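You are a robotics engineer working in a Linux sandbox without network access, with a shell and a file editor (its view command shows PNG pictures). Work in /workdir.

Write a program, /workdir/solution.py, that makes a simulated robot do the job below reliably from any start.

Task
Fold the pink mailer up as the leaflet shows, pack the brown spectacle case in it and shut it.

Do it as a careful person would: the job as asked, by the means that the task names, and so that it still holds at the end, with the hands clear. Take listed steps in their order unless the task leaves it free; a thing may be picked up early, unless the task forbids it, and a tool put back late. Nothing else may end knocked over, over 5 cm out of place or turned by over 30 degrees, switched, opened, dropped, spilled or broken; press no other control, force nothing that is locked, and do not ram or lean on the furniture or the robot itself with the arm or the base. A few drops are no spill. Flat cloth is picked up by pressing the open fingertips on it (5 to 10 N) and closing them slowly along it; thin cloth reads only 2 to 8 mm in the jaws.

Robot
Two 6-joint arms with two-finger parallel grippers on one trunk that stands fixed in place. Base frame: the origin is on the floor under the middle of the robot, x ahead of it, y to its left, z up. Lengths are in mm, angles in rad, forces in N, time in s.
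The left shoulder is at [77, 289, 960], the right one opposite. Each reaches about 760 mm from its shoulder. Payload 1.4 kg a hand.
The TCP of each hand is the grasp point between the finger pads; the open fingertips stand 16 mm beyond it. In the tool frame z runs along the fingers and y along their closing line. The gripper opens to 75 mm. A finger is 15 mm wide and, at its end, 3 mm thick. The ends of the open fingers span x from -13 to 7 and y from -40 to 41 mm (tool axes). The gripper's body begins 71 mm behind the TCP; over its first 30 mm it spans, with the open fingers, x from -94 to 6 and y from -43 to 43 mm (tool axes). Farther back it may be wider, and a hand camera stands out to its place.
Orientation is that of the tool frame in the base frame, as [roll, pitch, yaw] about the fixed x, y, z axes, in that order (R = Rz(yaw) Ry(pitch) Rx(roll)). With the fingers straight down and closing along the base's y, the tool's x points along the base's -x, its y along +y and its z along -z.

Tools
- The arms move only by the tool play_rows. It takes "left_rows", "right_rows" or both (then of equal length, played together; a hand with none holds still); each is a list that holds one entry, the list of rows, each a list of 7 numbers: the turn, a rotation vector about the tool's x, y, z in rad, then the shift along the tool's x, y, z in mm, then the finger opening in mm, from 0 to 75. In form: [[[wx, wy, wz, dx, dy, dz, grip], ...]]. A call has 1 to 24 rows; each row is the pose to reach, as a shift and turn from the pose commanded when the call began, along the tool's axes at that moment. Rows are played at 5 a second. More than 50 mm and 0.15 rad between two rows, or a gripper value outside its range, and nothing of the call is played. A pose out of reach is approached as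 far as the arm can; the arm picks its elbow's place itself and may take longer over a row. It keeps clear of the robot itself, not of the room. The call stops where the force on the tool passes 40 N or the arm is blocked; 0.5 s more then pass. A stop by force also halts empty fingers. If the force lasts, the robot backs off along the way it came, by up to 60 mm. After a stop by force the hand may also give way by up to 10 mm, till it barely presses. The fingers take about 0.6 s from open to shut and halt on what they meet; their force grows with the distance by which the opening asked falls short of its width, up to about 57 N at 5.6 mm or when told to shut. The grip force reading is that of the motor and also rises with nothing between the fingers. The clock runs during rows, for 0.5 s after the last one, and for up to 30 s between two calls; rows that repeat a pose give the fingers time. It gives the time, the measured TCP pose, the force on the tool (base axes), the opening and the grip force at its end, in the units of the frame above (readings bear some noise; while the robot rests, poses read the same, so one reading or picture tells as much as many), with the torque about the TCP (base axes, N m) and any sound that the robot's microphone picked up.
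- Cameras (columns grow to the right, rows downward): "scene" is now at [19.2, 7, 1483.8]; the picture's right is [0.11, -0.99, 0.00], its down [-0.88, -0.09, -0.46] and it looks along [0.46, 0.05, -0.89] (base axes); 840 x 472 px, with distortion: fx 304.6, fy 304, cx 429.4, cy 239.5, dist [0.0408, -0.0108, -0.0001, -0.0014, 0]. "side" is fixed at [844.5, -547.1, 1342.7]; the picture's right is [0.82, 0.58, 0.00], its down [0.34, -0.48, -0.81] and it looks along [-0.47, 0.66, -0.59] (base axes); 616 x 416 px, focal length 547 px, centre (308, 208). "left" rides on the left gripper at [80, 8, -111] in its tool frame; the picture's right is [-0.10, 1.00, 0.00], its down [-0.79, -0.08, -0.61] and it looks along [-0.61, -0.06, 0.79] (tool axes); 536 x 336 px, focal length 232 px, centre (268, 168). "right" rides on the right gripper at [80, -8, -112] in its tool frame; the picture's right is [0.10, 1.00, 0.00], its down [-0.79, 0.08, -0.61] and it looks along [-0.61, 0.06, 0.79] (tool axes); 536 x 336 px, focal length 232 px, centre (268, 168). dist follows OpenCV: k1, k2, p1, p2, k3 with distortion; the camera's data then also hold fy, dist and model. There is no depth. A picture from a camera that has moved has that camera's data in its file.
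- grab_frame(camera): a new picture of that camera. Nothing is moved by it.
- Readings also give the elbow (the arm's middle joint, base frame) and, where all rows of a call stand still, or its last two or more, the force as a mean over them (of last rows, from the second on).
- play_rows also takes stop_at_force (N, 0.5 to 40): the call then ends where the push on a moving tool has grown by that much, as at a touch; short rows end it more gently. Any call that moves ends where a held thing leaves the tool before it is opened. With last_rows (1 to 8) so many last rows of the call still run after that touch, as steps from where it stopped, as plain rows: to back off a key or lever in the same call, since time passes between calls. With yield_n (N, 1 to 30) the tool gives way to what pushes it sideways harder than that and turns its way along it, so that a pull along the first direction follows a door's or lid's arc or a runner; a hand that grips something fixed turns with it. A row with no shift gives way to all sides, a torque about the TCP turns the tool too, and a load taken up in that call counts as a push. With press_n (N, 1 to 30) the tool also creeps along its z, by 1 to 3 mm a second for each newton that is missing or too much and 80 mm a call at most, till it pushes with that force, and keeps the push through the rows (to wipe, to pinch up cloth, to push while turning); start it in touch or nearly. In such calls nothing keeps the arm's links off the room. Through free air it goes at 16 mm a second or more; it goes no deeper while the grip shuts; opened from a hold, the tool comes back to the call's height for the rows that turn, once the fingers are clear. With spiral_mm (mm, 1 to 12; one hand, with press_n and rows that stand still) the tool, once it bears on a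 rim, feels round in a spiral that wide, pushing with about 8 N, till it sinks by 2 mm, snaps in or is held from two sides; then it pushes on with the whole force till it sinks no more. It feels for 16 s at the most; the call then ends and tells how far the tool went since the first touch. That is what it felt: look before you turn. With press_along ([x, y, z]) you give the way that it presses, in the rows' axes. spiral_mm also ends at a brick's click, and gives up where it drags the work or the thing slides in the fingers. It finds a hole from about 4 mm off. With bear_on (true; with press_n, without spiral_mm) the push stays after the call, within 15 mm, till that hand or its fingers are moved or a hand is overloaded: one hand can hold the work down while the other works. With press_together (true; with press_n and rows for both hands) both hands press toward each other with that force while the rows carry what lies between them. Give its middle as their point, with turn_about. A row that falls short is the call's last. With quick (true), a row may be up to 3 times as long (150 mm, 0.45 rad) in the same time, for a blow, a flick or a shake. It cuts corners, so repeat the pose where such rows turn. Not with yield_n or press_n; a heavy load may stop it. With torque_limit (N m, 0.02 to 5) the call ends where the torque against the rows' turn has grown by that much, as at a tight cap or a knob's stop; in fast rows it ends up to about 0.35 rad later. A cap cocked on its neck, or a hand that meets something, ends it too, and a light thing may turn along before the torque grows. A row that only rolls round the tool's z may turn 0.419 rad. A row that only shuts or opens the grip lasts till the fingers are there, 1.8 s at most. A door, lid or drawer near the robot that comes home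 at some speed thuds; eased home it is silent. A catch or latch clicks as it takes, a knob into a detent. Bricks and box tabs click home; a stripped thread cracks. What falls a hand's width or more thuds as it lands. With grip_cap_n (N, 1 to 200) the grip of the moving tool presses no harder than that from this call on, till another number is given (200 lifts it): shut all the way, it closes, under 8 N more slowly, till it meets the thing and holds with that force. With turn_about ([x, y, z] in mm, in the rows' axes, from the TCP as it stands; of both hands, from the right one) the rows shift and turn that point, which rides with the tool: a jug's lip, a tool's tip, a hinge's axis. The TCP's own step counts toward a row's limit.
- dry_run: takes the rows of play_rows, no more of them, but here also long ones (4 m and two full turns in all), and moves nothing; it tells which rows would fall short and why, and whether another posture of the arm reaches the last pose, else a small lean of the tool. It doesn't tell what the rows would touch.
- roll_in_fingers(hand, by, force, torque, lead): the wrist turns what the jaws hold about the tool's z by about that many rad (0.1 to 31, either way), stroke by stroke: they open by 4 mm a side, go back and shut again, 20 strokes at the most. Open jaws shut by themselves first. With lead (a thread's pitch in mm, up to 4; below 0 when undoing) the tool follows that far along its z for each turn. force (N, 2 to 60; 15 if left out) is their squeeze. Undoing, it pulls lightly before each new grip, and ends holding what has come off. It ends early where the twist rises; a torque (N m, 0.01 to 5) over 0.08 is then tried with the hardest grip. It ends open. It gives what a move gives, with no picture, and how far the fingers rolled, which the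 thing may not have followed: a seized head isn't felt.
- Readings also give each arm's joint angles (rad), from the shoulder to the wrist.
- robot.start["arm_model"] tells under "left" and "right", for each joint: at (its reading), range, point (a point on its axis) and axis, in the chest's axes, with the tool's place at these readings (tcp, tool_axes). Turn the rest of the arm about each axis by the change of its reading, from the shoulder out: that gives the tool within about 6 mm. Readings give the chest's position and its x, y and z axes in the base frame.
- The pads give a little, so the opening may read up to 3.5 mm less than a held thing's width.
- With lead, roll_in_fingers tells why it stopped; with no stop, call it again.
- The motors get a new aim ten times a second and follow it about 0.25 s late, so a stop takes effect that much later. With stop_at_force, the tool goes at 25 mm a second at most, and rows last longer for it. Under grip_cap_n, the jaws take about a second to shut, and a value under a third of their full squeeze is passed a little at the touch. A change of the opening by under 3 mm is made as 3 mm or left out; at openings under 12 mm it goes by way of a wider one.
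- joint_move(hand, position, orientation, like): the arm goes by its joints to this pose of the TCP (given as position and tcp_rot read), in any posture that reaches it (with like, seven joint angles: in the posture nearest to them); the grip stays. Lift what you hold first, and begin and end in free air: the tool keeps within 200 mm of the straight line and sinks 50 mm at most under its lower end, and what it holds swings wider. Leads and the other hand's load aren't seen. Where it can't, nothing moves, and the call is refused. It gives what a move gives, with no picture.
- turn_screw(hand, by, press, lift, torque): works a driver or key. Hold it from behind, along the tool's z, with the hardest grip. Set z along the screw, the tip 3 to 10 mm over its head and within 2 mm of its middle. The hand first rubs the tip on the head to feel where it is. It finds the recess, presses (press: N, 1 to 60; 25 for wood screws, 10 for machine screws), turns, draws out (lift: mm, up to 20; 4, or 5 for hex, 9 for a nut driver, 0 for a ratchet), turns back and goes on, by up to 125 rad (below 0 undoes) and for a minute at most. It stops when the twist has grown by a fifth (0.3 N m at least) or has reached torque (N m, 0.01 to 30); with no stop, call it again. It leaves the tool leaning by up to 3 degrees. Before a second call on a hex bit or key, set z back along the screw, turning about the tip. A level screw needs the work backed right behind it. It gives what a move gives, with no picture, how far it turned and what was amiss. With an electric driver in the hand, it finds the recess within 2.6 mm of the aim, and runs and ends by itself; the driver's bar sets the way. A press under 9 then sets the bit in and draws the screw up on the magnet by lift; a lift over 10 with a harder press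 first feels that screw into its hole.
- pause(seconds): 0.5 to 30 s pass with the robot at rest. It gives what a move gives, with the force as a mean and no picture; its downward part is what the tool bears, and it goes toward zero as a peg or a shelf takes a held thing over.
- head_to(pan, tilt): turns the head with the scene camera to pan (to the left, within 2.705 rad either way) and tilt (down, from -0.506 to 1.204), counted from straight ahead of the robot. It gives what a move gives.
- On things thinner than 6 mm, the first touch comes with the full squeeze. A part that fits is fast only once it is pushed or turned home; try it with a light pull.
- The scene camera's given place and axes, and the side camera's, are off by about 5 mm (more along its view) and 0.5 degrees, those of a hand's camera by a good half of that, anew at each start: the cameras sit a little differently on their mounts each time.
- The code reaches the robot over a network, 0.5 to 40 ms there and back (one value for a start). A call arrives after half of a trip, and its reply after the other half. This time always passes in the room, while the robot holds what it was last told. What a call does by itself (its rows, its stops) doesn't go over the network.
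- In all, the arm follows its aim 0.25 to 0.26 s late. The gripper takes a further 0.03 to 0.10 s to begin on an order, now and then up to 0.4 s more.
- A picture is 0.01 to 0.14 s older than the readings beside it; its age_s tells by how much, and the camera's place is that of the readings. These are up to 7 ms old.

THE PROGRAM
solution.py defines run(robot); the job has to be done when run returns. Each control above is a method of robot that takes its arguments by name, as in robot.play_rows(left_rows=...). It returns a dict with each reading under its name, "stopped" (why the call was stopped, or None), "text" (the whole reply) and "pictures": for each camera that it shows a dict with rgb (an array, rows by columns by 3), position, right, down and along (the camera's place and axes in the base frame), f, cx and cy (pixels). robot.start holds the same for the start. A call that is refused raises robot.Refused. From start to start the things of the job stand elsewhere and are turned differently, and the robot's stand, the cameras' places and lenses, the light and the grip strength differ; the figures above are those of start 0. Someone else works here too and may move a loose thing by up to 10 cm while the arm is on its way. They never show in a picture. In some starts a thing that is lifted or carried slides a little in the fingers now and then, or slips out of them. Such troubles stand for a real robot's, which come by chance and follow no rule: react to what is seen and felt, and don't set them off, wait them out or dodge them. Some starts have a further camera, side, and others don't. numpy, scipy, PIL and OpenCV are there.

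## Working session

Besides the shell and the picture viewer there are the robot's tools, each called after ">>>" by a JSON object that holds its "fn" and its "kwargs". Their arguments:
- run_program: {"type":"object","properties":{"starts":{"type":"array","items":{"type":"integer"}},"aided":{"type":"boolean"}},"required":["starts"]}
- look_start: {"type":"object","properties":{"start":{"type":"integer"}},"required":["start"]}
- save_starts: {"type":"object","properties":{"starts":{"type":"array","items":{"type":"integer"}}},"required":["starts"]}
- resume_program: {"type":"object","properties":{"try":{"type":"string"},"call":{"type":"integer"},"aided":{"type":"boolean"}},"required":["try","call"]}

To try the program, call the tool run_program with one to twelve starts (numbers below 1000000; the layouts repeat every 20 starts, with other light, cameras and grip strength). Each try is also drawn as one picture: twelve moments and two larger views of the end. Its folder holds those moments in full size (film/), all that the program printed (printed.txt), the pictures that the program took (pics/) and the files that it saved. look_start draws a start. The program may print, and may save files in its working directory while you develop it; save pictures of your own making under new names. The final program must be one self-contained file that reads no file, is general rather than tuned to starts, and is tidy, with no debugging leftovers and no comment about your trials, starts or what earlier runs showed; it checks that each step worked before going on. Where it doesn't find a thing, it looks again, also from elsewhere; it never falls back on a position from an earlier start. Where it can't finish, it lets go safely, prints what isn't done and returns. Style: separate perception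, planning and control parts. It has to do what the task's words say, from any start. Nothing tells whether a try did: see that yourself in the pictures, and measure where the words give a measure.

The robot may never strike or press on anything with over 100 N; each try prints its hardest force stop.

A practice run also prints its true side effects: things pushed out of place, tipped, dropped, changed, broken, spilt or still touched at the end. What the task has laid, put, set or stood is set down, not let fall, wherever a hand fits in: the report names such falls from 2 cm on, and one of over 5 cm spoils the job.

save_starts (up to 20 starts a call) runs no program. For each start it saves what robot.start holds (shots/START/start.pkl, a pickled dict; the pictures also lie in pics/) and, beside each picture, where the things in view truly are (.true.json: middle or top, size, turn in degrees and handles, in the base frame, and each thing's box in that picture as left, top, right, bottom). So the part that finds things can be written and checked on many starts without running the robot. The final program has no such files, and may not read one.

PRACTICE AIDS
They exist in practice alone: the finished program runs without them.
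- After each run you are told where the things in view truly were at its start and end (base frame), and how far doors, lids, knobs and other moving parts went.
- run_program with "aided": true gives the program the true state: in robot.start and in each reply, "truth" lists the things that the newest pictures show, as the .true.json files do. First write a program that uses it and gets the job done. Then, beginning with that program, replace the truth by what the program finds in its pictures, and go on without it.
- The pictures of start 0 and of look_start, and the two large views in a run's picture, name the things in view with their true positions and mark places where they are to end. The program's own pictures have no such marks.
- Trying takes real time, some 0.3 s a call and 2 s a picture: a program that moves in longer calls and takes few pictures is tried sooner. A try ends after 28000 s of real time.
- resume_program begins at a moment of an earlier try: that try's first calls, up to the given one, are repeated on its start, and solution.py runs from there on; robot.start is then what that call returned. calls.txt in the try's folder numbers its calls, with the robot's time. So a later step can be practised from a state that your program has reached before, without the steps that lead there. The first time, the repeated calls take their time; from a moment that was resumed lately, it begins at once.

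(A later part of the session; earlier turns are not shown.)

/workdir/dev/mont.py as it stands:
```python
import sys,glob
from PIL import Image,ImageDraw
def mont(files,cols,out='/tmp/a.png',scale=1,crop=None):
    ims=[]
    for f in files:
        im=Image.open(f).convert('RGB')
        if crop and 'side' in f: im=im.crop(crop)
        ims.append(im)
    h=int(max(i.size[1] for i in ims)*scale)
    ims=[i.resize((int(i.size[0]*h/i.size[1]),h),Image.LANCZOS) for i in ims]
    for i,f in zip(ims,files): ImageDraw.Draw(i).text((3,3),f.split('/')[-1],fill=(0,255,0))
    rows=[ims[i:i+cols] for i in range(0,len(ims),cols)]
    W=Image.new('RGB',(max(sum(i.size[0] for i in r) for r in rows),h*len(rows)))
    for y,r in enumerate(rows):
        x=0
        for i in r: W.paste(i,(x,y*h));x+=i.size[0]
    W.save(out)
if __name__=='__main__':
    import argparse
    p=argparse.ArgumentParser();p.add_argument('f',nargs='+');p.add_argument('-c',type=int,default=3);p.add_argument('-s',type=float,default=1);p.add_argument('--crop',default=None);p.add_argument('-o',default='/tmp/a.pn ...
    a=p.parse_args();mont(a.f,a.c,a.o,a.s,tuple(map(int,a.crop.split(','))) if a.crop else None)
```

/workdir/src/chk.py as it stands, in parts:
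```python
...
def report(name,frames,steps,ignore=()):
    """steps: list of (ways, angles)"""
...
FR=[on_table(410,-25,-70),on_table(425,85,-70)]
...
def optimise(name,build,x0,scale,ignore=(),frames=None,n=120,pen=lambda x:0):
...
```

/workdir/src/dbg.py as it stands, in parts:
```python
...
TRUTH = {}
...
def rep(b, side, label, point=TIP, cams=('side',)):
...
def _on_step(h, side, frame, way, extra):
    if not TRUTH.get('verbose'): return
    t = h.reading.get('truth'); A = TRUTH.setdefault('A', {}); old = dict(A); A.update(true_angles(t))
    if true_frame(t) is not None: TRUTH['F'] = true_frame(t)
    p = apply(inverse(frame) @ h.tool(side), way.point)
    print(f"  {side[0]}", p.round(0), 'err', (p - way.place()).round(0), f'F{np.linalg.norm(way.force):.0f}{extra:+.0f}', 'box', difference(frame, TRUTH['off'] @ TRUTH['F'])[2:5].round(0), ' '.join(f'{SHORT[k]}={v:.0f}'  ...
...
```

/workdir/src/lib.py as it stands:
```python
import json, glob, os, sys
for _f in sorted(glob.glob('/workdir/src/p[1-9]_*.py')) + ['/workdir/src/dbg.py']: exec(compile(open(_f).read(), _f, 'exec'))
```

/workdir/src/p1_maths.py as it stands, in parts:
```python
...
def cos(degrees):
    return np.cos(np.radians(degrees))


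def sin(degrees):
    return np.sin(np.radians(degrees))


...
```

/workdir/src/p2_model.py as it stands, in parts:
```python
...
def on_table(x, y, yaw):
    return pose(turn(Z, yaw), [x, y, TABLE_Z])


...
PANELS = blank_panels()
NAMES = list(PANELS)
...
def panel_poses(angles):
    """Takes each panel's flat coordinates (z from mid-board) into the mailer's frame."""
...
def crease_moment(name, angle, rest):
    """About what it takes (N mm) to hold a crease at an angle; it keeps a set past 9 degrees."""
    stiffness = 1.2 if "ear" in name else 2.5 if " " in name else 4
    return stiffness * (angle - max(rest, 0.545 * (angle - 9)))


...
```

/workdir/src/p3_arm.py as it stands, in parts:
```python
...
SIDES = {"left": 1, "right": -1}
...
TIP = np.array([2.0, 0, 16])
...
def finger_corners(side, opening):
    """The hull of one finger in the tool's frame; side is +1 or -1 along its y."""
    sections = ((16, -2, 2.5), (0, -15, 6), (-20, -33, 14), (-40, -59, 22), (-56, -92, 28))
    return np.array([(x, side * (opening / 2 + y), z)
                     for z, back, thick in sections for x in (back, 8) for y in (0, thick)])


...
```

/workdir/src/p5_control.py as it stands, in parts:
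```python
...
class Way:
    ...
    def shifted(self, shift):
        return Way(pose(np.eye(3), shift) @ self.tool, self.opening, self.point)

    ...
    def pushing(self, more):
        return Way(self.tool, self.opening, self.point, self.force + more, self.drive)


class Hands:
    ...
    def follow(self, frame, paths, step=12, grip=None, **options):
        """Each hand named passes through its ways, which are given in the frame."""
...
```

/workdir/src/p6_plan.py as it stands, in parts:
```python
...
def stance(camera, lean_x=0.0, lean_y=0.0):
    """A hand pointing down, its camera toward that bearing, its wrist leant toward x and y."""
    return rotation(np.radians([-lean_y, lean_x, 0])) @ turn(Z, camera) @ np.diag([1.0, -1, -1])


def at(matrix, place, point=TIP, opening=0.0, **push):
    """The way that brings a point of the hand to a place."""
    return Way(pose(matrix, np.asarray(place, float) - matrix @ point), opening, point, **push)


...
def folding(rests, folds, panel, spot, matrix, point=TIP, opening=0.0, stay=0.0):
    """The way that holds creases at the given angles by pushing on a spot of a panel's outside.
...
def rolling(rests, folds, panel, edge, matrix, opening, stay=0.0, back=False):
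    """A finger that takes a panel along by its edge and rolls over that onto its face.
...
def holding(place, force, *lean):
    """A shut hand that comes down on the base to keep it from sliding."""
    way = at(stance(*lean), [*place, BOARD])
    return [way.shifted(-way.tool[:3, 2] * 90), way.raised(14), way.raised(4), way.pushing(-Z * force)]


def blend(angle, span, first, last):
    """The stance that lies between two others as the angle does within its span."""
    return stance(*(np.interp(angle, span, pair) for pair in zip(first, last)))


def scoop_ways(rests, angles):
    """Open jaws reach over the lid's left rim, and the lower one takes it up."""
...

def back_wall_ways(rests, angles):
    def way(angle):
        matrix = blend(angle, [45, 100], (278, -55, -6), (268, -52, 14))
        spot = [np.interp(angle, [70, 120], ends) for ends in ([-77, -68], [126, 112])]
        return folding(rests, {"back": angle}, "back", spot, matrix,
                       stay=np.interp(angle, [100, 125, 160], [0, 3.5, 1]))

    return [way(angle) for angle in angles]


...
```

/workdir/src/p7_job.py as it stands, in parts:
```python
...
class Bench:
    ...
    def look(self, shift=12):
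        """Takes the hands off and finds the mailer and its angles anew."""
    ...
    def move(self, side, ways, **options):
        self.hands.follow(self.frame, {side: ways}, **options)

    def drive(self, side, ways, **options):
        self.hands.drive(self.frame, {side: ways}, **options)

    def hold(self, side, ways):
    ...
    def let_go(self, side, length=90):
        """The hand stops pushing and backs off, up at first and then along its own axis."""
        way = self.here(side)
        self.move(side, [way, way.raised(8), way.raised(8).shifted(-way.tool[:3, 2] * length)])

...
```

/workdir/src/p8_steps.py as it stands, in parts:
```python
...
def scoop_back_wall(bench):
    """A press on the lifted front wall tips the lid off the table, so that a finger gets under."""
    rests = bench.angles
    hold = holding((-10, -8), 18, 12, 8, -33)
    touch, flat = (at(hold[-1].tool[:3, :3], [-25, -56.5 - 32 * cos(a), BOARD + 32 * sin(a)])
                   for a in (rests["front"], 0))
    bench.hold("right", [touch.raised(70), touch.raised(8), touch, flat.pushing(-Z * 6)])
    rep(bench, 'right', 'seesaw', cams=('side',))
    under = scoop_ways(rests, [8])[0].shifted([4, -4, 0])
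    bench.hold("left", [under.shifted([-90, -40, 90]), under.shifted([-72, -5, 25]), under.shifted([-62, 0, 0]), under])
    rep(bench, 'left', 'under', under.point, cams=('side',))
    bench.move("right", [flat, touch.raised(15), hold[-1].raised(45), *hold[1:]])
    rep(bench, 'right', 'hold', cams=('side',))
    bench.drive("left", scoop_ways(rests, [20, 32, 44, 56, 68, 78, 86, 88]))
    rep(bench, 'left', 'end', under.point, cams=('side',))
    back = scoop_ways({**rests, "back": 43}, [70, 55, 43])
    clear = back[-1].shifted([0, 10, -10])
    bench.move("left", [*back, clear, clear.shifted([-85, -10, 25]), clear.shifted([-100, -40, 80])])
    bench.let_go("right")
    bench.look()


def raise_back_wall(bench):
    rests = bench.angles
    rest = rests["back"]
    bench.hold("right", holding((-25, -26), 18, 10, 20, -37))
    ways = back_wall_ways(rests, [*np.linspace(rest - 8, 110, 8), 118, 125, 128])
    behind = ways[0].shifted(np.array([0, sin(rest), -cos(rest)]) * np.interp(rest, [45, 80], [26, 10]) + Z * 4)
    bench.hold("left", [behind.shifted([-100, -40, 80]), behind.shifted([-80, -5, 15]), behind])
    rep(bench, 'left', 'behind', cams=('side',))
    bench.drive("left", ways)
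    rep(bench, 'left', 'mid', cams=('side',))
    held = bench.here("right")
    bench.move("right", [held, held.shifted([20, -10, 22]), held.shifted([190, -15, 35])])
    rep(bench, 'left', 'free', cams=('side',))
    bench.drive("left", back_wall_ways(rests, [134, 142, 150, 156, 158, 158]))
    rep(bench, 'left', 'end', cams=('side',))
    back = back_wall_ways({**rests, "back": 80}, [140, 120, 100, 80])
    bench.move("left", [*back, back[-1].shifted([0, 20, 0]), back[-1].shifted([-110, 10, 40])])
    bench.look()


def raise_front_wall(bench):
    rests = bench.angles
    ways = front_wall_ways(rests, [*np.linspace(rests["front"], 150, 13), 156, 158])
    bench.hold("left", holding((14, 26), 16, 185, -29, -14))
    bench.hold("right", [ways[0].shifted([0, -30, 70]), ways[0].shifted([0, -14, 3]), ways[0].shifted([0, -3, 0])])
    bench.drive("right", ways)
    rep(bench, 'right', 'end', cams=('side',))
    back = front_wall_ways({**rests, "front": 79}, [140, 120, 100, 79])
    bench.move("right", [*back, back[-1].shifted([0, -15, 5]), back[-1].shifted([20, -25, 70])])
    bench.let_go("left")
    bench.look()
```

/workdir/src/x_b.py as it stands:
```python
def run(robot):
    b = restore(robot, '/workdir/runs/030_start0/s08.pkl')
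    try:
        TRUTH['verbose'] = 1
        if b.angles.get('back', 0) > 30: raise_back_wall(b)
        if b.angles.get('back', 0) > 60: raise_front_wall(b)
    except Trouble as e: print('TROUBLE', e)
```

```bash
cd /workdir/src; cat p4_vision.py
```

```text
# ------------------------------------------------------------------ perception


def image_of(picture, points):
    """The pixels at which points in the camera's frame show."""
    depth = np.maximum(points[..., 2], 1)
    x, y = points[..., 0] / depth, points[..., 1] / depth
    if "dist" in picture:
        k1, k2, p1, p2 = picture["dist"][:4]
        r2 = np.minimum(x * x + y * y, 4)
        gain = 1 + k1 * r2 + k2 * r2 * r2
        x, y = (x * gain + 2 * p1 * x * y + p2 * (r2 + 2 * x * x),
                y * gain + p1 * (r2 + 2 * y * y) + 2 * p2 * x * y)
    return np.stack([picture["cx"] + picture["f"] * x,
                     picture["cy"] + picture.get("fy", picture["f"]) * y], -1) - 0.5


class View:
    """One picture with its camera."""

    def __init__(self, picture, camera, table_colour=None):
        self.picture, self.camera, self.slack = picture, camera, np.full(6, 1e-3)
        self.rgb = cv2.GaussianBlur(picture["rgb"].astype(np.float32), (0, 0), 0.7) + 4
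        self.chroma = np.log(self.rgb[..., [0, 2]] / self.rgb[..., [1]])
        self.free = np.ones(self.rgb.shape[:2], np.uint8)
        self.table_colour = self.find_table_colour() if table_colour is None else table_colour
        red, blue = np.moveaxis(self.chroma - self.table_colour, -1, 0)
        self.red, self.blue = red, blue
        self.pink = np.clip(np.minimum(red / 0.2, blue / 0.13), 0, 1).astype(np.float32)
        dark = (self.rgb[..., 1] < 0.4 * np.percentile(self.rgb[..., 1], 90)) & (red < 0.15)
        dark = cv2.morphologyEx(dark.astype(np.uint8), cv2.MORPH_OPEN, np.ones((5, 5)))
        self.free[cv2.dilate(dark, np.ones((3, 3))) > 0] = 0

    def project(self, points):
        return image_of(self.picture, apply(inverse(self.camera), points))

    def hide(self, points):
        """Leaves out the part of the picture that the hull of the points covers."""
        local = apply(inverse(self.camera), points)
        local = local[local[:, 2] > 10]
        if len(local) > 2:
            hull = cv2.convexHull(np.round(image_of(self.picture, local)).astype(np.int32))
            cv2.fillConvexPoly(self.free, hull, 0)
            cv2.polylines(self.free, [hull], True, 0, 7)

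    @staticmethod
    def sample(image, pixels, outside=0.0):
        return map_coordinates(image, [pixels[..., 1], pixels[..., 0]], order=1, cval=outside)

    def from_above(self, image, height=0.0):
        """The image as a map of the table, one cell for each point of GRID."""
        return self.sample(image.astype(np.float32), self.project(GRID + Z * height))

    def find_table_colour(self):
        green = self.from_above(self.rgb[..., 1])
        lit = green > 0.6 * np.percentile(green[green > 0], 90)
        colours = np.stack([self.from_above(self.chroma[..., k])[lit] for k in (0, 1)], -1)
        colours = colours[np.abs(colours - [0.06, -0.14]).max(1) < 0.16]
        return np.median(colours, 0)


CELL = 4.0
GRID = np.stack(np.meshgrid(np.arange(-100, 1000, CELL), np.arange(-560, 700, CELL), [TABLE_Z],
                            indexing="ij"), -1)[:, :, 0]


def cell_of(points):
    return (points[..., :2] - GRID[0, 0, :2]) / CELL


def find_blank(view, yaws=range(-180, 180, 3)):
    """Matches the flat blank's shape on the table: its frame and the share of it that is seen."""
    pink = view.from_above(view.pink * view.free, BOARD)
    bare = view.from_above((np.hypot(view.red, view.blue) < 0.1) & (view.rgb[..., 1] > 70)
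                           & (view.free > 0), BOARD)
    span = np.arange(-BLANK_REACH - 20, BLANK_REACH + 21, CELL)
    around = np.stack(np.meshgrid(span, span, [0], indexing="ij"), -1)[:, :, 0]
    best = (-np.inf, None)
    for yaw in yaws:
        inside = (panel_at(around @ turn(Z, yaw)) >= 0).astype(np.float32)
        ring = cv2.dilate(inside, np.ones((11, 11))) - inside
        score = (cv2.filter2D(pink, -1, inside - ring, borderType=cv2.BORDER_CONSTANT)
                 - cv2.filter2D(bare, -1, inside, borderType=cv2.BORDER_CONSTANT)) / inside.sum()
        if score.max() > best[0]:
            x, y, _ = GRID[np.unravel_index(score.argmax(), score.shape)]
            best = (score.max(), on_table(x, y, yaw))
    return best[1], best[0]


class Outline:
    """The mailer's edges that a view should show, for a guess at its frame and angles."""

    def __init__(self, view, frame, angles):
        poses = panel_poses(angles)
        eye = apply(inverse(frame), view.camera[:3, 3])
        facing = np.sign([apply(inverse(p), eye)[2] for p in poses])
        flat = EDGE_POINT + Z * BOARD / 2 * facing[EDGE_PANEL, None]

        def place(points):
            return place_points(poses, EDGE_PANEL, points)

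        def show(points):
            return view.project(apply(frame, place(points)))

        pixels = show(flat)
        along = show(flat + 0.5 * np.cross(Z, EDGE_NORMAL)) - pixels
        normals = along[:, ::-1] * [1, -1] / (np.linalg.norm(along, axis=1)[:, None] + 1e-9)
        spread = ((show(flat + 0.5 * EDGE_NORMAL) - pixels) * normals).sum(1) * 2
        normals *= np.sign(spread)[:, None]
        mm_a_pixel = 1 / np.maximum(np.abs(spread), 0.02)[:, None]
        ahead = apply(inverse(view.camera) @ frame, place(flat))[:, 2] > 20
        seen = (ahead & (np.abs(spread) > 0.1) & (view.sample(view.free, pixels) > 0)
                & (first_hit(poses, eye, place(flat - EDGE_NORMAL)) == EDGE_PANEL))
        behind = np.maximum(*[first_hit(poses, eye, place(flat + EDGE_NORMAL * (1 + k * mm_a_pixel)))
                              for k in (1, 3)])
        self.panel, self.flat, self.behind = EDGE_PANEL[seen], flat[seen], behind[seen]
        self.pixels, self.normals = pixels[seen], normals[seen]


def place_points(poses, panels, points):
    return np.einsum("nij,nj->ni", poses[panels, :3, :3], points) + poses[panels, :3, 3]


def find_pink_rims(view, pixels, normals, reach):
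    """Along each normal, the step from pink to something else: whether found, and how far off."""
    steps = np.arange(-reach - 3, reach + 3.1, 0.5)
    line = pixels[:, None] + normals[:, None] * steps[:, None]
    pink, free = view.sample(view.pink, line), view.sample(view.free, line)
    tint = view.sample(view.rgb[..., 0] - view.rgb[..., 1] * np.exp(view.table_colour[0]), line)
    inner, outer = (pink[:, :-12] + pink[:, 2:-10]) / 2, (pink[:, 12:] + pink[:, 10:-2]) / 2
    usable = (inner > 0.65) & (outer < 0.45) & (free[:, :-12] > 0) & (free[:, 12:] > 0)
    fall = np.maximum(tint[:, 5:-7] - tint[:, 7:-5], 0) * usable
    offsets = steps[6:-6]
    best = (fall * np.exp(-0.5 * (offsets / reach) ** 2)).argmax(1)
    fall = np.maximum(tint[:, 5:-7] - tint[:, 7:-5], 0) * (np.abs(offsets - offsets[best, None]) <= 2)
    found = usable[np.arange(len(best)), best] & (fall.max(1) > 2.5)
    return found, (fall ** 2 * offsets).sum(1) / ((fall ** 2).sum(1) + 1e-9)


class Fit:
    """Lays the mailer's outline on one or more views.

    spread is how far its frame may be off (turns, then shifts, in its own axes);
    loose names the angles to fit as well, each with how far it may be off.
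    """

    def __init__(self, views, frame, angles, spread, loose=None, reaches=(16, 8, 4, 2.5)):
        self.views, self.start, self.guess, self.loose = views, frame, angles, loose or {}
        spread = np.concatenate([spread, list(self.loose.values())] + [v.slack for v in views])
        self.x = np.zeros(len(spread))
        self.place()
        for reach in reaches:
            matches = [self.match(k, reach) for k in range(len(views))]
            for _ in range(4):
                parts = [self.misses(k, *match[:4]) for k, match in enumerate(matches)]
                miss, slopes = (np.concatenate(part) for part in zip(*parts))
                weighted = slopes.T / (max(reach / 4, 1.0) ** 2 + (2 * miss) ** 2)
                self.information = weighted @ slopes
                self.x -= np.linalg.solve(self.information + np.diag(spread ** -2.0),
                                          weighted @ miss + self.x / spread ** 2)
                self.place()
        self.share = (np.abs(miss) < 1.2).sum() / max(sum(match[4] for match in matches), 50)
        self.doubt = np.sqrt(np.diag(np.linalg.inv(self.information + np.diag(spread ** -2.0))))

    def place(self):
        frame, folds, cameras = np.split(self.x, [6, 6 + len(self.loose)])
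        self.frame = self.start @ nudge(frame)
        self.angles = {**self.guess, **{name: self.guess.get(name, 0) + change
                                        for name, change in zip(self.loose, folds)}}
        self.poses = panel_poses(self.angles)
        self.cameras = [view.camera @ nudge(change)
                        for view, change in zip(self.views, cameras.reshape(-1, 6))]

    def match(self, k, reach):
        """The outline's points that are found in a view, where, and how many were sought."""
        view = self.views[k]
        outline = Outline(view, view.camera @ inverse(self.cameras[k]) @ self.frame, self.angles)
        rim = np.flatnonzero(outline.behind < 0)
        found, offsets = find_pink_rims(view, outline.pixels[rim], outline.normals[rim], reach)
        use = rim[found]
        goals = outline.pixels[use] + outline.normals[use] * offsets[found, None]
        return outline.panel[use], outline.flat[use], goals, outline.normals[use], len(rim)

    def misses(self, k, panels, flat, goals, normals):
        """By how many pixels the matched points are off, and how that changes with the fit."""
        def off(points):
            return ((image_of(self.views[k].picture, points) - goals) * normals).sum(1)

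        def twist(points, gradient):
            return np.c_[np.radians(np.cross(points, gradient)), gradient]

        points, seen_from = place_points(self.poses, panels, flat), inverse(self.cameras[k]) @ self.frame
        local = apply(seen_from, points)
        gradient = np.stack([off(local + 0.1 * e) - off(local) for e in (X, Y, Z)], -1) / 0.1
        slopes = np.zeros((len(points), len(self.x)))
        slopes[:, :6] = twist(points, gradient @ seen_from[:3, :3])
        creases, axes = crease_lines(self.poses)
        for column, j in enumerate(map(NAMES.index, self.loose), 6):
            slopes[:, column] = CARRIES[j, panels] * np.radians(
                np.cross(points - creases[j], slopes[:, 3:6]) @ axes[j])
        first = 6 + len(self.loose) + 6 * k
        slopes[:, first:first + 6] = -twist(local, gradient)
        return off(local), slopes


def find_table(view, frame):
    """A map of how far inside the table's top each point of GRID lies."""
    green = view.from_above(view.rgb[..., 1])
    bare = view.from_above(np.hypot(view.red, view.blue) < 0.09) > 0.5
    covered = view.from_above((view.pink > 0.3) | (view.red > 0.25)) > 0.5
    top = (bare & (green > 0.55 * np.percentile(green[bare], 80))) | covered
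    top = cv2.morphologyEx(top.astype(np.uint8), cv2.MORPH_CLOSE, np.ones((4, 4)))
    labels = cv2.connectedComponents(cv2.morphologyEx(top, cv2.MORPH_OPEN, np.ones((9, 9))))[1]
    top = binary_fill_holes(labels == labels[tuple(cell_of(frame[:3, 3]).astype(int))])
    return distance_transform_edt(top) * CELL


def least_margin(table, points):
    return map_coordinates(table, cell_of(points).T, order=1).min()


def case_hull():
    """Points on the spectacle case, whose edges are rounded."""
    ball = [(cos(a) * cos(b), sin(a) * cos(b), sin(b))
            for a in range(0, 360, 30) for b in range(-90, 91, 30)]
    return np.array([Z * CASE[2] / 2 + np.sign(np.round(p, 3) + 1e-4) * (CASE / 2 - 11)
                     + np.multiply(p, 11) for p in ball])


CASE_HULL = case_hull()


def find_case(view, near=None):
    """The spectacle case's frame on the table, fitted to a brown patch; None if none fits."""
    brown = ((view.red > 0.26) & (view.blue < -0.06) & (view.free > 0)).astype(np.uint8)
    brown = cv2.morphologyEx(brown, cv2.MORPH_CLOSE, np.ones((5, 5)))
    count, labels = cv2.connectedComponents(brown)
    cells = view.sample(labels, np.round(view.project(GRID + Z * CASE[2] / 2)))
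    ways = np.array([(cos(a), sin(a)) for a in range(0, 360, 10)])
    best = (np.inf, None)
    for label in range(1, count):
        spots = GRID[cells == label][:, :2]
        if not 0.6 < len(spots) * CELL ** 2 / (CASE[0] * CASE[1]) < 3:
            continue
        if near is not None and np.linalg.norm(spots.mean(0) - near[:2]) > 200:
            continue
        extent = (np.argwhere(labels == label)[:, ::-1] @ ways.T).max(0)

        def misses(x):
            return (view.project(apply(on_table(*x), CASE_HULL)) @ ways.T).max(0) - extent

        along = np.linalg.svd(spots - spots.mean(0), full_matrices=False)[2][0]
        x = least_squares(misses, [*spots.mean(0), bearing(along)], loss="soft_l1").x
        scale = np.linalg.norm(on_table(*x)[:3, 3] - view.camera[:3, 3]) / view.picture["f"]
        miss = np.abs(misses(x)).mean() * scale
        if miss < min(best[0], 7):
            best = (miss, on_table(*x))
    return best[1]


def find_apexes(arm, pictures):
    """The pixels at which the open fingers' dark tips end in the hand's own pictures."""
    grey = np.median([picture["rgb"].mean(-1) for picture in pictures], 0)
    steps = np.stack(np.meshgrid(*[np.arange(-14, 14.1, 0.25)] * 2), -1)
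    apexes = []
    for guess in image_of(pictures[0], apply(inverse(arm.mount), APEXES)):
        patch = View.sample(grey, guess + steps)
        dark = steps[patch < np.percentile(patch, [3, 70]).mean()]
        top = dark[dark[:, 1] < dark[:, 1].min() + 1.5]
        apexes.append(guess + [top[:, 0].mean(), top[:, 1].min()])
    return np.array(apexes)


class Sighting:
    """The flat blank as a hand's camera saw it."""

    def __init__(self, joints, view, fit):
        self.joints, self.picture = joints, view.picture
        self.blank = inverse(view.camera) @ fit.frame
        doubt = (4 * np.linalg.inv(fit.information[:6, :6] + 1e-6 * np.eye(6))
                 + np.diag([0.15] * 3 + [0.7] * 3) ** 2)
        self.weight = np.linalg.cholesky(np.linalg.inv(doubt)).T


def calibrate(arms, sightings, frame):
    """Finds both arms' errors from their sightings of the blank, and returns its frame."""
    apexes = {side: find_apexes(arm, [s.picture for s in sightings[side]])
              for side, arm in arms.items()}

    def misses(x):
        now, result = frame @ nudge(np.r_[0, 0, x[:3], 0]), [x[:3] / [3, 10, 10]]
        for (side, arm), errors in zip(arms.items(), x[3:].reshape(2, -1)):
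            arm.errors = errors
            tips = image_of(sightings[side][0].picture, apply(inverse(arm.true_mount()), APEXES))
            result += [errors / arm.ERROR_SPREAD, (tips - apexes[side]).ravel() / 0.5]
            result += [s.weight @ difference(s.blank, inverse(arm.true_camera(s.joints)) @ now)
                       for s in sightings[side]]
        return np.concatenate(result)

    guess = np.zeros(3 + 2 * len(Arm.ERROR_SPREAD))
    best = least_squares(misses, guess, loss="soft_l1", f_scale=2, max_nfev=15).x
    return frame @ nudge(np.r_[0, 0, best[:3], 0]), np.sqrt(np.mean(misses(best) ** 2))
```

View /workdir/start0/pics/000_side.png

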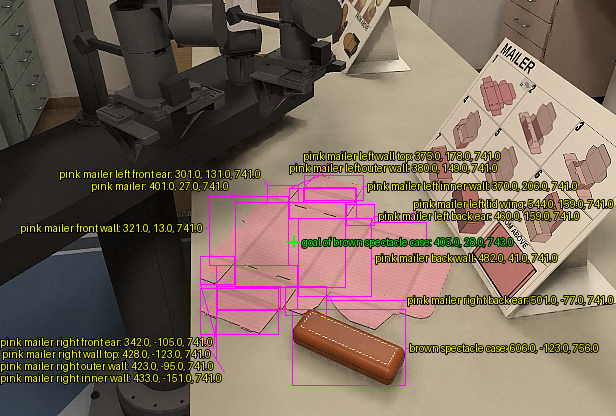

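```bash
cd /workdir/src; python3 - <<'E'
import re
s=open('p6_plan.py').read()
a=s.index('def back_wall_ways'); 
s=s[:a]+'''def braced(hold, ways):
    """The ways of a holding hand that takes up the sideways push of the other one."""
    return [hold.pushing(-0.7 * way.force * [1, 1, 0]) for way in ways]


def back_wall_ways(rests, angles):
    def way(angle):
        matrix = blend(angle, [45, 100], (278, -55, -6), (268, -52, 14))
        spot = [np.interp(angle, [70, 120], ends) for ends in ([-77, -68], [126, 112])]
        return folding(rests, {"back": angle}, "back", spot, matrix,
                       stay=np.interp(angle, [100, 125, 160], [0, 3.5, 1]))

    return [way(angle) for angle in angles]


def front_wall_ways(rests, angles):
    def way(angle):
        matrix = blend(angle, [60, 110], (23, 39, -25), (23, 39, -45))
        return rolling(rests, {"front": angle}, "front", np.array([62, -108.0]), matrix, 20, 1)

    return [way(angle) for angle in angles]
'''
open('p6_plan.py','w').write(s)
s=open('p2_model.py').read()
s=s.replace('2.5 if " " in name else 4','2.5 if " " in name else 5.5')
open('p2_model.py','w').write(s)
s=open('p8_steps.py').read()
a=s.index('def raise_back_wall')
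s=s[:a]+'''def raise_back_wall(bench):
    rests = bench.angles
    rest = rests["back"]
    hold = holding((-25, -26), 18, 10, 20, -37)
    bench.hold("right", hold)
    ways = back_wall_ways(rests, [*np.linspace(rest - 8, 110, 8), 118, 126, 133, 139, 142, 142])
    behind = ways[0].shifted(np.array([0, sin(rest), -cos(rest)]) * np.interp(rest, [45, 80], [26, 10]) + Z * 4)
    bench.hold("left", [behind.shifted([-100, -40, 80]), behind.shifted([-80, -5, 15]), behind])
    bench.drive(left=ways, right=braced(hold[-1], ways))
    rep(bench, 'left', 'end', cams=('side',))
    back = back_wall_ways({**rests, "back": 80}, [130, 115, 100, 80])
    bench.move_both(left=back, right=[hold[-1]])
    bench.move("left", [back[-1].shifted([0, 20, 0]), back[-1].shifted([-110, 10, 40])])
    bench.let_go("right")
    bench.look()


def raise_front_wall(bench):
    rests = bench.angles
    hold = holding((4, 8), 19, 184, -27, -2)
    ways = front_wall_ways(rests, [*np.linspace(rests["front"], 130, 11), 138, 144, 146, 146])
    bench.hold("left", hold)
    bench.hold("right", [ways[0].shifted([0, -30, 70]), ways[0].shifted([0, -14, 3]), ways[0].shifted([0, -3, 0])])
    bench.drive(right=ways, left=braced(hold[-1], ways))
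    rep(bench, 'right', 'end', cams=('side',))
    back = front_wall_ways({**rests, "front": 79}, [130, 115, 100, 79])
    bench.move_both(right=back, left=[hold[-1]])
    bench.move("right", [back[-1].shifted([0, -15, 5]), back[-1].shifted([20, -25, 70])])
    bench.let_go("left")
    bench.look()
'''
s=s.replace('bench.drive("left", scoop_ways(rests, [20, 32, 44, 56, 68, 78, 86, 88]))','bench.drive(left=scoop_ways(rests, [20, 32, 44, 56, 68, 78, 86, 88]))')
open('p8_steps.py','w').write(s)
s=open('p7_job.py').read()
s=s.replace('''    def drive(self, side, ways, **options):
        self.hands.drive(self.frame, {side: ways}, **options)
''','''    def move_both(self, **paths):
        self.hands.follow(self.frame, paths)

    def drive(self, **paths):
        self.hands.drive(self.frame, paths)
''')
open('p7_job.py','w').write(s)
s=open('dbg.py').read()
s=s.replace("    if not TRUTH.get('verbose'): return\n","    if not TRUTH.get('verbose') or not way.drive.any(): return\n")
open('dbg.py','w').write(s)
E
cat > /tmp/d8.py <<'E'
exec(open('/workdir/src/chk.py').read())
FR[:]=[on_table(405,-20,-70),on_table(425,90,-72)]
R={'front':20,'back':82,'lid':3,'left inner':19,'right inner':19}
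hold=holding((4,8),19,184,-27,-2)[-1]
report('front',FR,[(dict(right=w,left=hold),{**R,'front':a}) for a in (20,40,60,85,110,130,146) for w in front_wall_ways(R,[a])],('r:front',))
R={'front':16,'back':38,'lid':3,'left inner':19,'right inner':19}
hold=holding((-25,-26),18,10,20,-37)[-1]
report('back',FR,[(dict(left=w,right=hold),{**R,'back':a}) for a in (30,60,85,110,130,142) for w in back_wall_ways(R,[a])])
E
python3 /tmp/d8.py; ./mk x_b.py
```

```text
== front
  (405,-20,-70) rlim=12@4 rbeam=24@6 rtab=22@0 r:front=-1@0 arms=19@6 l:front=3@6
  (425,90,-72) rtab=22@0 r:front=-1@0 arms=19@6 l:front=3@6
== back
  (405,-20,-70) l:back=-0@5 l:lid=-5@1 l:left wing=-12@1 rbeam=17@0 rtab=19@0 r:front=7@0 r:lid=-18@5 r:tuck=-24@5 r:left wing=-1@5 r:right wing=-14@5
  (425,90,-72) l:back=-0@5 l:lid=-5@1 l:left wing=-12@1 rtab=19@0 r:front=7@0 r:lid=-18@5 r:tuck=-24@5 r:left wing=-1@5 r:right wing=-14@5
```

```bash
cd /workdir/src; cat > /tmp/d9.py <<'E'
exec(open('/workdir/src/chk.py').read())
FR[:]=[on_table(405,-20,-70),on_table(425,90,-72)]
R={'front':18,'back':38,'lid':0,'left inner':19,'right inner':19}
def b(x):
    hold=at(stance(*x[:3]),[np.clip(x[3],-60,70),max(x[4],-45),2.8])
    return [(dict(left=w,right=hold),{**R,'back':a}) for a in (85,140) for w in back_wall_ways(R,[a])]
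ig=('l:back','l:lid','l:left wing')
for x0 in ([10,20,-37,-25,-26],[0,45,-20,40,-20],[340,45,-30,40,-20])[int(sys.argv[1]):][::2]:
    optimise('back',b,x0,[15,6,6,15,6],ig,n=200)
E
python3 /tmp/d9.py 0 & python3 /tmp/d9.py 1; wait
```

```text
== back [-21, 8, -3, 42, -7] -32
  (405,-20,-70) l:lid=-5@0 l:left wing=-4@0 r:lid=-11@1 r:tuck=-1@0 arms=23@1 l:back=-0@1 r:back=0@1 r:right wing=-3@1
  (425,90,-72) l:lid=-5@0 l:left wing=-4@0 rlim=24@0 r:lid=-11@1 r:tuck=2@0 arms=23@1 l:back=-0@1 r:back=0@1 r:right wing=-3@1
== back [11, 27, -43, 16, -40] -4
  (405,-20,-70) l:lid=-5@0 l:left wing=-4@0 rlim=19@0 rbeam=9@0 rtab=13@0 r:front=3@0 l:back=-0@1 r:tuck=7@1
  (425,90,-72) l:lid=-5@0 l:left wing=-4@0 rtab=13@0 r:front=3@0 l:back=-0@1 r:tuck=7@1
== back [365, 19, 1, -23, 4] -28
  (405,-20,-70) l:lid=-5@0 l:left wing=-4@0 r:tuck=-3@0 arms=0@1 l:back=-0@1 r:back=-3@1 r:lid=-9@1 r:left wing=6@1
  (425,90,-72) l:lid=-5@0 l:left wing=-4@0 rlim=8@0 r:tuck=-0@0 arms=0@1 l:back=-0@1 r:back=-3@1 r:lid=-9@1 r:left wing=6@1
```

```bash
cd /workdir/src; cat > /tmp/d8.py <<'E'
exec(open('/workdir/src/chk.py').read())
FR[:]=[on_table(405,-20,-70),on_table(425,90,-72)]
R={'front':18,'back':38,'lid':0,'left inner':19,'right inner':19}
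for h in (((10,-34),18,11,27,-42),((20,-33),18,11,28,-42),((25,-32),18,11,30,-42)):
  hold=holding(*h)[-1]
  report(str(h),FR,[(dict(left=w,right=hold),{**R,'back':a}) for a in (85,130,140) for w in back_wall_ways(R,[a])],('l:back','l:lid','l:left wing'))
E
python3 /tmp/d8.py
```

```text
== ((10, -34), 18, 11, 27, -42)
  (405,-20,-70) l:lid=-5@0 l:left wing=-4@0 rlim=21@0 rbeam=15@0 rtab=13@0 r:front=-0@0 l:back=-0@2 r:lid=2@2 r:tuck=-0@2
  (425,90,-72) l:lid=-5@0 l:left wing=-4@0 rtab=13@0 r:front=-0@0 l:back=-0@2 r:lid=2@2 r:tuck=-0@2
== ((20, -33), 18, 11, 28, -42)
  (405,-20,-70) l:lid=-5@0 l:left wing=-4@0 rlim=20@0 rbeam=20@0 rtab=13@0 r:front=-1@0 l:back=-0@2 r:lid=2@2 r:tuck=-1@2
  (425,90,-72) l:lid=-5@0 l:left wing=-4@0 rtab=13@0 r:front=-1@0 l:back=-0@2 r:lid=2@2 r:tuck=-1@2
== ((25, -32), 18, 11, 30, -42)
  (405,-20,-70) l:lid=-5@0 l:left wing=-4@0 rlim=20@0 rbeam=23@0 rtab=12@0 r:front=-2@0 l:back=-0@2 r:lid=2@2 r:tuck=-1@2 r:right wing=6@2
  (425,90,-72) l:lid=-5@0 l:left wing=-4@0 rtab=12@0 r:front=-2@0 l:back=-0@2 r:lid=2@2 r:tuck=-1@2 r:right wing=6@2
```

```bash
cd /workdir/src; sed -i 's/hold = holding((-25, -26), 18, 10, 20, -37)/hold = holding((20, -33), 18, 11, 28, -42)/' p8_steps.py; ./mk x_b.py
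```

```text
(no output)
```

>>> {"fn": "resume_program", "kwargs": {"try": "030_start0", "call": 245, "aided": true}}

```text
start 0: the program ran to its end; ended at 488 s after 57 calls; force stops 0; side effects: none; picture: runs/033_start0/film.png
truly, at the start (base frame, mm): pink mailer middle [401.0, 27.0, 741.0], turned -80.0 degrees; brown spectacle case middle [606.0, -123.0, 756.0], turned -175.0 degrees; pink mailer inside top [405.0, 28.0, 743.0], turned -80.0 degrees; pink mailer left front ear middle [301.0, 131.0, 741.0], turned to -0.0 degrees (shut 90.0, open 0.0); pink mailer left outer wall middle [380.0, 149.0, 741.0], turned to -0.0 degrees (shut 90.0, open 0.0); pink mailer front wall middle [321.0, 13.0, 741.0], turned to 0.0 degrees (shut 90.0, open 0.0); pink mailer left wall top middle [375.0, 178.0, 741.0], turned to 0.0 degrees (shut 90.0, open 0.0); pink mailer left inner wall middle [370.0, 206.0, 741.0], turned to 0.0 degrees (shut 90.0, open 0.0); pink mailer right front ear middle [342.0, -105.0, 741.0], turned to -0.0 degrees (shut 90.0, open 0.0); pink mailer left back ear middle [460.0, 159.0, 741.0], turned to 0.0 degrees (shut 90.0, open 0.0); pink mailer right wall top middle [428.0, -123.0, 741.0], turned to 0.0 degrees (shut 90.0, open 0.0); pink mailer right outer wall middle [423.0, -95.0, 741.0], turned to -0.0 degrees (shut 90.0, open 0.0); pink mailer back wall middle [482.0, 41.0, 741.0], turned to -0.0 degrees (shut 90.0, open 0.0); pink mailer right inner wall middle [433.0, -151.0, 741.0], turned to 0.0 degrees (shut 90.0, open 0.0); pink mailer left lid wing middle [544.0, 159.0, 741.0], turned to 0.0 degrees (shut 90.0, open 0.0); pink mailer right back ear middle [501.0, -77.0, 741.0], turned to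 0.0 degrees (shut 90.0, open 0.0)
truly, at the end (base frame, mm): pink mailer middle [402.0, -27.0, 741.0], turned -77.0 degrees; brown spectacle case middle [620.0, -301.0, 756.0], turned 173.0 degrees; pink mailer inside top [406.0, -26.0, 743.0], turned -77.0 degrees; pink mailer left lid wing middle [459.0, 94.0, 846.0], turned to -0.4 degrees (shut 90.0, open 0.0); pink mailer right lid wing middle [506.0, -112.0, 846.0], turned to 0.0 degrees (shut 90.0, open 0.0); pink mailer right front ear middle [367.0, -158.0, 765.0], turned to -3.6 degrees (shut 90.0, open 0.0); pink mailer tuck flap middle [500.0, -5.0, 919.0], turned to -0.0 degrees (shut 90.0, open 0.0); pink mailer right inner wall middle [442.0, -202.0, 750.0], turned to 20.4 degrees (shut 90.0, open 0.0); pink mailer right wall top middle [436.0, -176.0, 742.0], turned to -0.3 degrees (shut 90.0, open 0.0); pink mailer right outer wall middle [429.0, -148.0, 742.0], turned to 0.2 degrees (shut 90.0, open 0.0); pink mailer lid middle [482.0, -9.0, 844.0], turned to 0.1 degrees (shut 90.0, open 0.0); pink mailer left back ear middle [438.0, 103.0, 765.0], turned to -3.4 degrees (shut 90.0, open 0.0); pink mailer right back ear middle [491.0, -130.0, 765.0], turned to -3.4 degrees (shut 90.0, open 0.0); pink mailer left inner wall middle [362.0, 148.0, 749.0], turned to 16.9 degrees (shut 90.0, open 0.0); pink mailer left wall top middle [368.0, 122.0, 742.0], turned to -0.5 degrees (shut 90.0, open 0.0); pink mailer left front ear middle [314.0, 75.0, 765.0], turned to -3.6 degrees (shut 90.0, open 0.0)
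truly, parts that move: pink mailer left front ear turns from 90 (shut) to 0 (open) degrees: -0 at the start, -17.9 to -0 on the way, -3.6 at the end; pink mailer left outer wall turns from 90 (shut) to 0 (open) degrees: -0 at the start, -0 to 1.2 on the way, 0.1 at the end; pink mailer front wall turns from 90 (shut) to 0 (open) degrees: 0 at the start, 0 to 142.8 on the way, 78.2 at the end; pink mailer left wall top turns from 90 (shut) to 0 (open) degrees: 0 at the start, -0.5 to 0 on the way, -0.5 at the end; pink mailer left inner wall turns from 90 (shut) to 0 (open) degrees: 0 at the start, 0 to 16.9 on the way, 16.9 at the end; pink mailer right front ear turns from 90 (shut) to 0 (open) degrees: -0 at the start, -17.9 to -0 on the way, -3.6 at the end; pink mailer left back ear turns from 90 (shut) to 0 (open) degrees: 0 at the start, -16.4 to 5.3 on the way, -3.4 at the end; pink mailer right wall top turns from 90 (shut) to 0 (open) degrees: 0 at the start, -0.3 to 0 on the way, -0.3 at the end
```

```bash
cd /workdir/runs; cat $(ls -d * | tail -1)/out.txt
```

```text
  l [-85. 118.  25.] err [ -8.   1. -10.] F1+2 box [-2.  3.  4.] LW=2 back=51
  l [-84. 104.  35.] err [ -7.  -5. -11.] F0+3 box [-2.  3.  5.] LW=3 back=62
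  l [-83.  87.  47.] err [ -6. -13. -10.] F1+2 box [-3.  4.  6.] LBE=2 back=72
  l [-84.  81.  52.] err [ -7.  -7. -12.] F2+2 box [-3.  4.  6.] LBE=5 LW=-2 back=76 lid=-2
  l [-84.  74.  56.] err [ -8.  -1. -11.] F3+2 box [-3.  4.  6.] LBE=3 LW=-11 back=82
  l [-73.  44.  66.] err [  1. -17.  -0.] F4-2 box [-2.  3.  5.] LBE=1 LW=-0 back=111 lid=2
  l [-71.  44.  65.] err [ 1. -5.  2.] F4-3 box [-2.  3.  5.] 
  l [-71.  36.  56.] err [-1. -2. -0.] F5-3 box [-2.  3.  5.] back=120
  l [-71.  32.  46.] err [-3.  1. -5.] F6-3 box [-2.  3.  5.] back=129
  l [-71.  31.  40.] err [-3.  6. -7.] F7-3 box [-2.  3.  5.] LBE=-0 back=134
  l [-71.  30.  38.] err [-3. 10. -5.] F7-2 box [-2.  3.  5.] LBE=-2 back=136
  l [-70.  28.  36.] err [-2. 12. -3.] F7-1 box [-2.  3.  5.] LBE=-7 back=139
  l [-71.  25.  34.] err [-3. 12. -2.] F7+0 box [-2.  3.  5.] LBE=-13 back=141
  l [-71.  24.  33.] err [-3. 11. -4.] F7+1 box [-2.  3.  5.] LBE=-16 back=142 lid=-0
end     l t435 tip [-71.  24.  33.] err [-3. 11. -4.] rot 2 f [-3.  5.  8.] w0/42N box [-2.  3.  5.] LI=17 RI=20 LBE=-16 front=16 back=142
LOOK9 call 273 t448 at 414,-15,-76 moved [-3.  7. -7.] vs [-0.  0. -0.] 0.88 LI=17 RI=20 LBE=-3 front=15 RBE=-3 back=76
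  r [  62. -105.   13.] err [-0.  1. -1.] F3+0 box [ 0. -0.  0.] RO=1 front=20
  r [  62. -100.   25.] err [0. 3. 2.] F2-1 box [ 0. -0.  0.] front=35
  r [ 63. -99.  31.] err [ 1. -1. -1.] F3-0 box [ 0. -0.  0.] front=39
  r [ 63. -96.  36.] err [ 1. -5. -4.] F3+1 box [ 0. -0.  0.] front=45
  r [ 57. -73.  37.] err [-5.  3.  4.] F5+0 box [ 0. -0.  0.] front=68
  r [ 59. -66.  40.] err [-3.  3.  3.] F6-1 box [ 0. -0.  0.] front=78
  r [ 59. -61.  41.] err [-3.  1.  2.] F6-1 box [ 0. -0.  0.] front=86
  r [ 59. -53.  40.] err [-3.  1.  1.] F7-1 box [ 0. -0.  0.] front=97
  r [ 60. -46.  38.] err [-2.  1.  1.] F8-1 box [ 0. -0.  0.] front=108
  r [ 62. -37.  33.] err [-0.  3. -2.] F9-2 box [ 0. -0.  0.] front=123
  r [ 62. -32.  29.] err [-0.  2. -2.] F9-3 box [ 0. -0.  0.] front=134
  r [ 62. -31.  26.] err [ 0. -1. -1.] F10-3 box [ 0. -0.  0.] LFE=-4 RFE=-4 front=137
  r [ 62. -30.  25.] err [-0. -3.  0.] F10-2 box [ 0. -0.  0.] LFE=-10 RFE=-10 front=140
  r [ 62. -28.  23.] err [-0. -2. -0.] F10-2 box [ 0. -0.  0.] LFE=-16 RFE=-16 front=142
  r [ 62. -28.  23.] err [ 0. -2. -0.] F10-2 box [ 0. -0.  0.] LFE=-18 RFE=-18
end     r t476 tip [ 61. -23.  31.] err [ 0. -2. -0.] rot 0 f [ 1. -8. 10.] w20/0N box [ 0. -0.  0.] LI=17 LFE=-18 RI=20 RFE=-18 LBE=-3 front=143 RBE=-3 back=76
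LOOK10 call 302 t487 at 414,-15,-76 moved [ 0. -0. -0.] vs [-0.  0. -0.] 0.86 LI=17 LFE=-4 RI=20 RFE=-4 LBE=-3 front=78 RBE=-3 back=76
```

```bash
cd /workdir; ls runs/033_start0/pics | tail -8; python3 dev/mont.py $(ls runs/033_start0/pics/*.png | tail -4) -c 2 -s 1
```

```text
348_left.json
348_left.png
349_right.json
349_right.png
350_scene.json
350_scene.png
351_side.json
351_side.png
```

View /tmp/a.png

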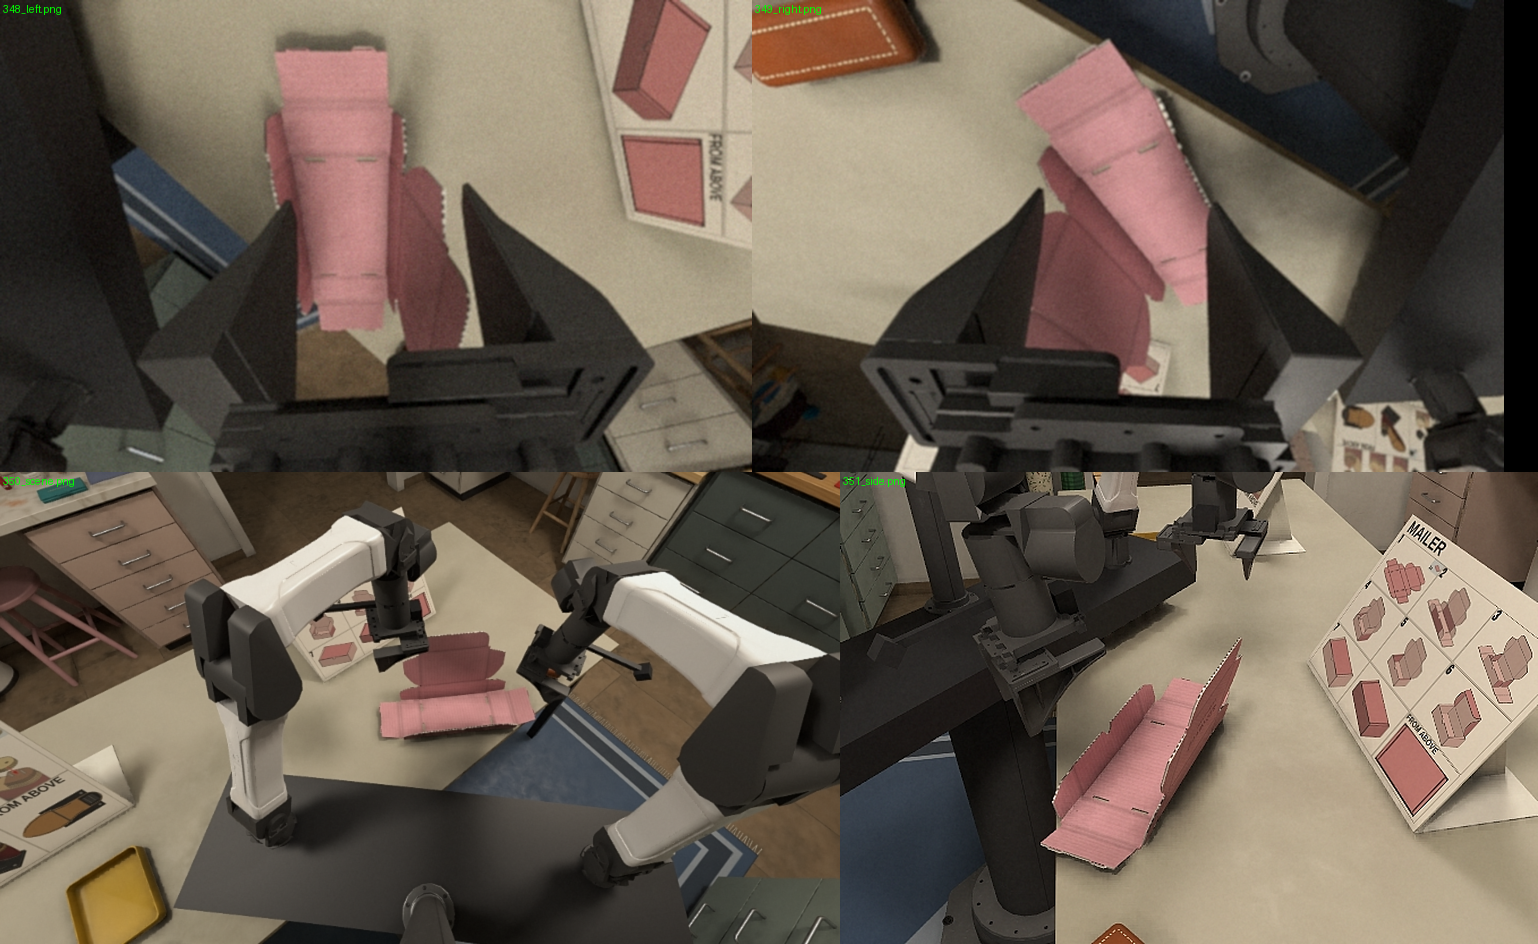

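```bash
cd /workdir/src; cat >> p6_plan.py <<'E'


SHUT_TIP = np.vstack([finger_corners(1, 0)[:8], finger_corners(-1, 0)[:8]])


def ear_way(rests, ear, angle, matrix):
    """Shut fingers push on the outside of an ear with whichever part of their tip leads."""
    normal = matrix.T @ panel_poses({**rests, ear: angle})[NAMES.index(ear), :3, 2]
    spot = np.sign(PANELS[ear][3][0]) * [135, 80]
    return folding(rests, {ear: angle}, ear, spot, matrix, TIP + normal * ((SHUT_TIP - TIP) @ normal).max())
E
cat > /tmp/e1.py <<'E'
exec(open('/workdir/src/chk.py').read())
FR[:]=[on_table(405,-20,-72),on_table(425,90,-70)]
R={'front':79,'back':80,'lid':0,'left inner':19,'right inner':19}
def mk(ear):
    side=ear.split()[0];other='left' if side=='right' else 'right';s=-SIDES[side]
    RR=dict(R)
    if 'front' in ear: RR[side+' back ear']=78
    def b(x):
        hold=at(stance(*x[9:12]),[np.clip(x[12],-65,65),np.clip(x[13],-15,15),2.8]);st=[]
        for a in (-15,35,80,120,158):
            M=stance(*(np.interp(a,[0,80,158],x[k:9:3]) for k in range(3)))
            st.append(({side:ear_way(RR,ear,a,M),other:hold},{**RR,ear:max(a,0)}))
        return st
    return b
X0={'right front ear':[300,15,-25,300,20,-10,300,15,0,184,-30,-10,-45,0],
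'right back ear':[290,40,-5,290,35,-20,290,20,-35,184,-30,-10,-45,0],
'left front ear':[240,-20,-25,240,-25,-10,240,-20,0,0,30,-15,45,0],
'left back ear':[250,-40,-5,250,-35,-20,250,-20,-35,0,30,-15,45,0]}
for ear in list(X0)[int(sys.argv[1])::2]:
    x0=np.array(X0[ear],float);sc=np.array([12,6,6]*4+[10,5])
    optimise(ear,mk(ear),x0,sc,(':'+ear,),n=170,pen=lambda x:.25*np.sum(((x-x0)/sc)**2)**.5+.02*(abs(x[0]-x[3])+abs(x[3]-x[6])))
E
time (python3 /tmp/e1.py 0 & python3 /tmp/e1.py 1; wait)
```

```text
== right back ear [234, 37, -31, 288, 31, -36, 214, 14, -44, 187, -33, 0, -80, -4] 9
  (405,-20,-72) rtab=24@2 r:right back ear=-1@1
  (425,90,-70) rtab=24@2 r:right back ear=-1@1
== left back ear [263, -41, -22, 262, -44, -27, 245, -8, -42, -17, 22, -15, 59, 8] -9
  (405,-20,-72) llim=22@2 l:left back ear=-1@1 arms=4@4 l:left wing=2@3 l:front=4@4 l:lid=4@4 l:tuck=7@4 l:left front ear=3@4
  (425,90,-70) llim=22@2 l:left back ear=-1@1 arms=4@4 l:left wing=2@3 l:front=4@4 l:lid=4@4 l:tuck=7@4 l:left front ear=3@4
== right front ear [308, 7, -28, 327, 30, -13, 318, 31, 0, 173, -34, -3, -70, 9] 10
  (405,-20,-72) r:right front ear=-3@1 arms=22@4
  (425,90,-70) r:right front ear=-3@1 arms=22@4
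== left front ear [189, -11, -13, 227, -29, -11, 165, -39, 1, 8, 23, -5, 70, -3] 1
  (405,-20,-72) lbeam=20@1 l:left front ear=-4@1 arms=21@4
  (425,90,-70) l:left front ear=-4@1 arms=21@4
real	0m40.168s
user	1m7.470s
sys	0m8.106s
```

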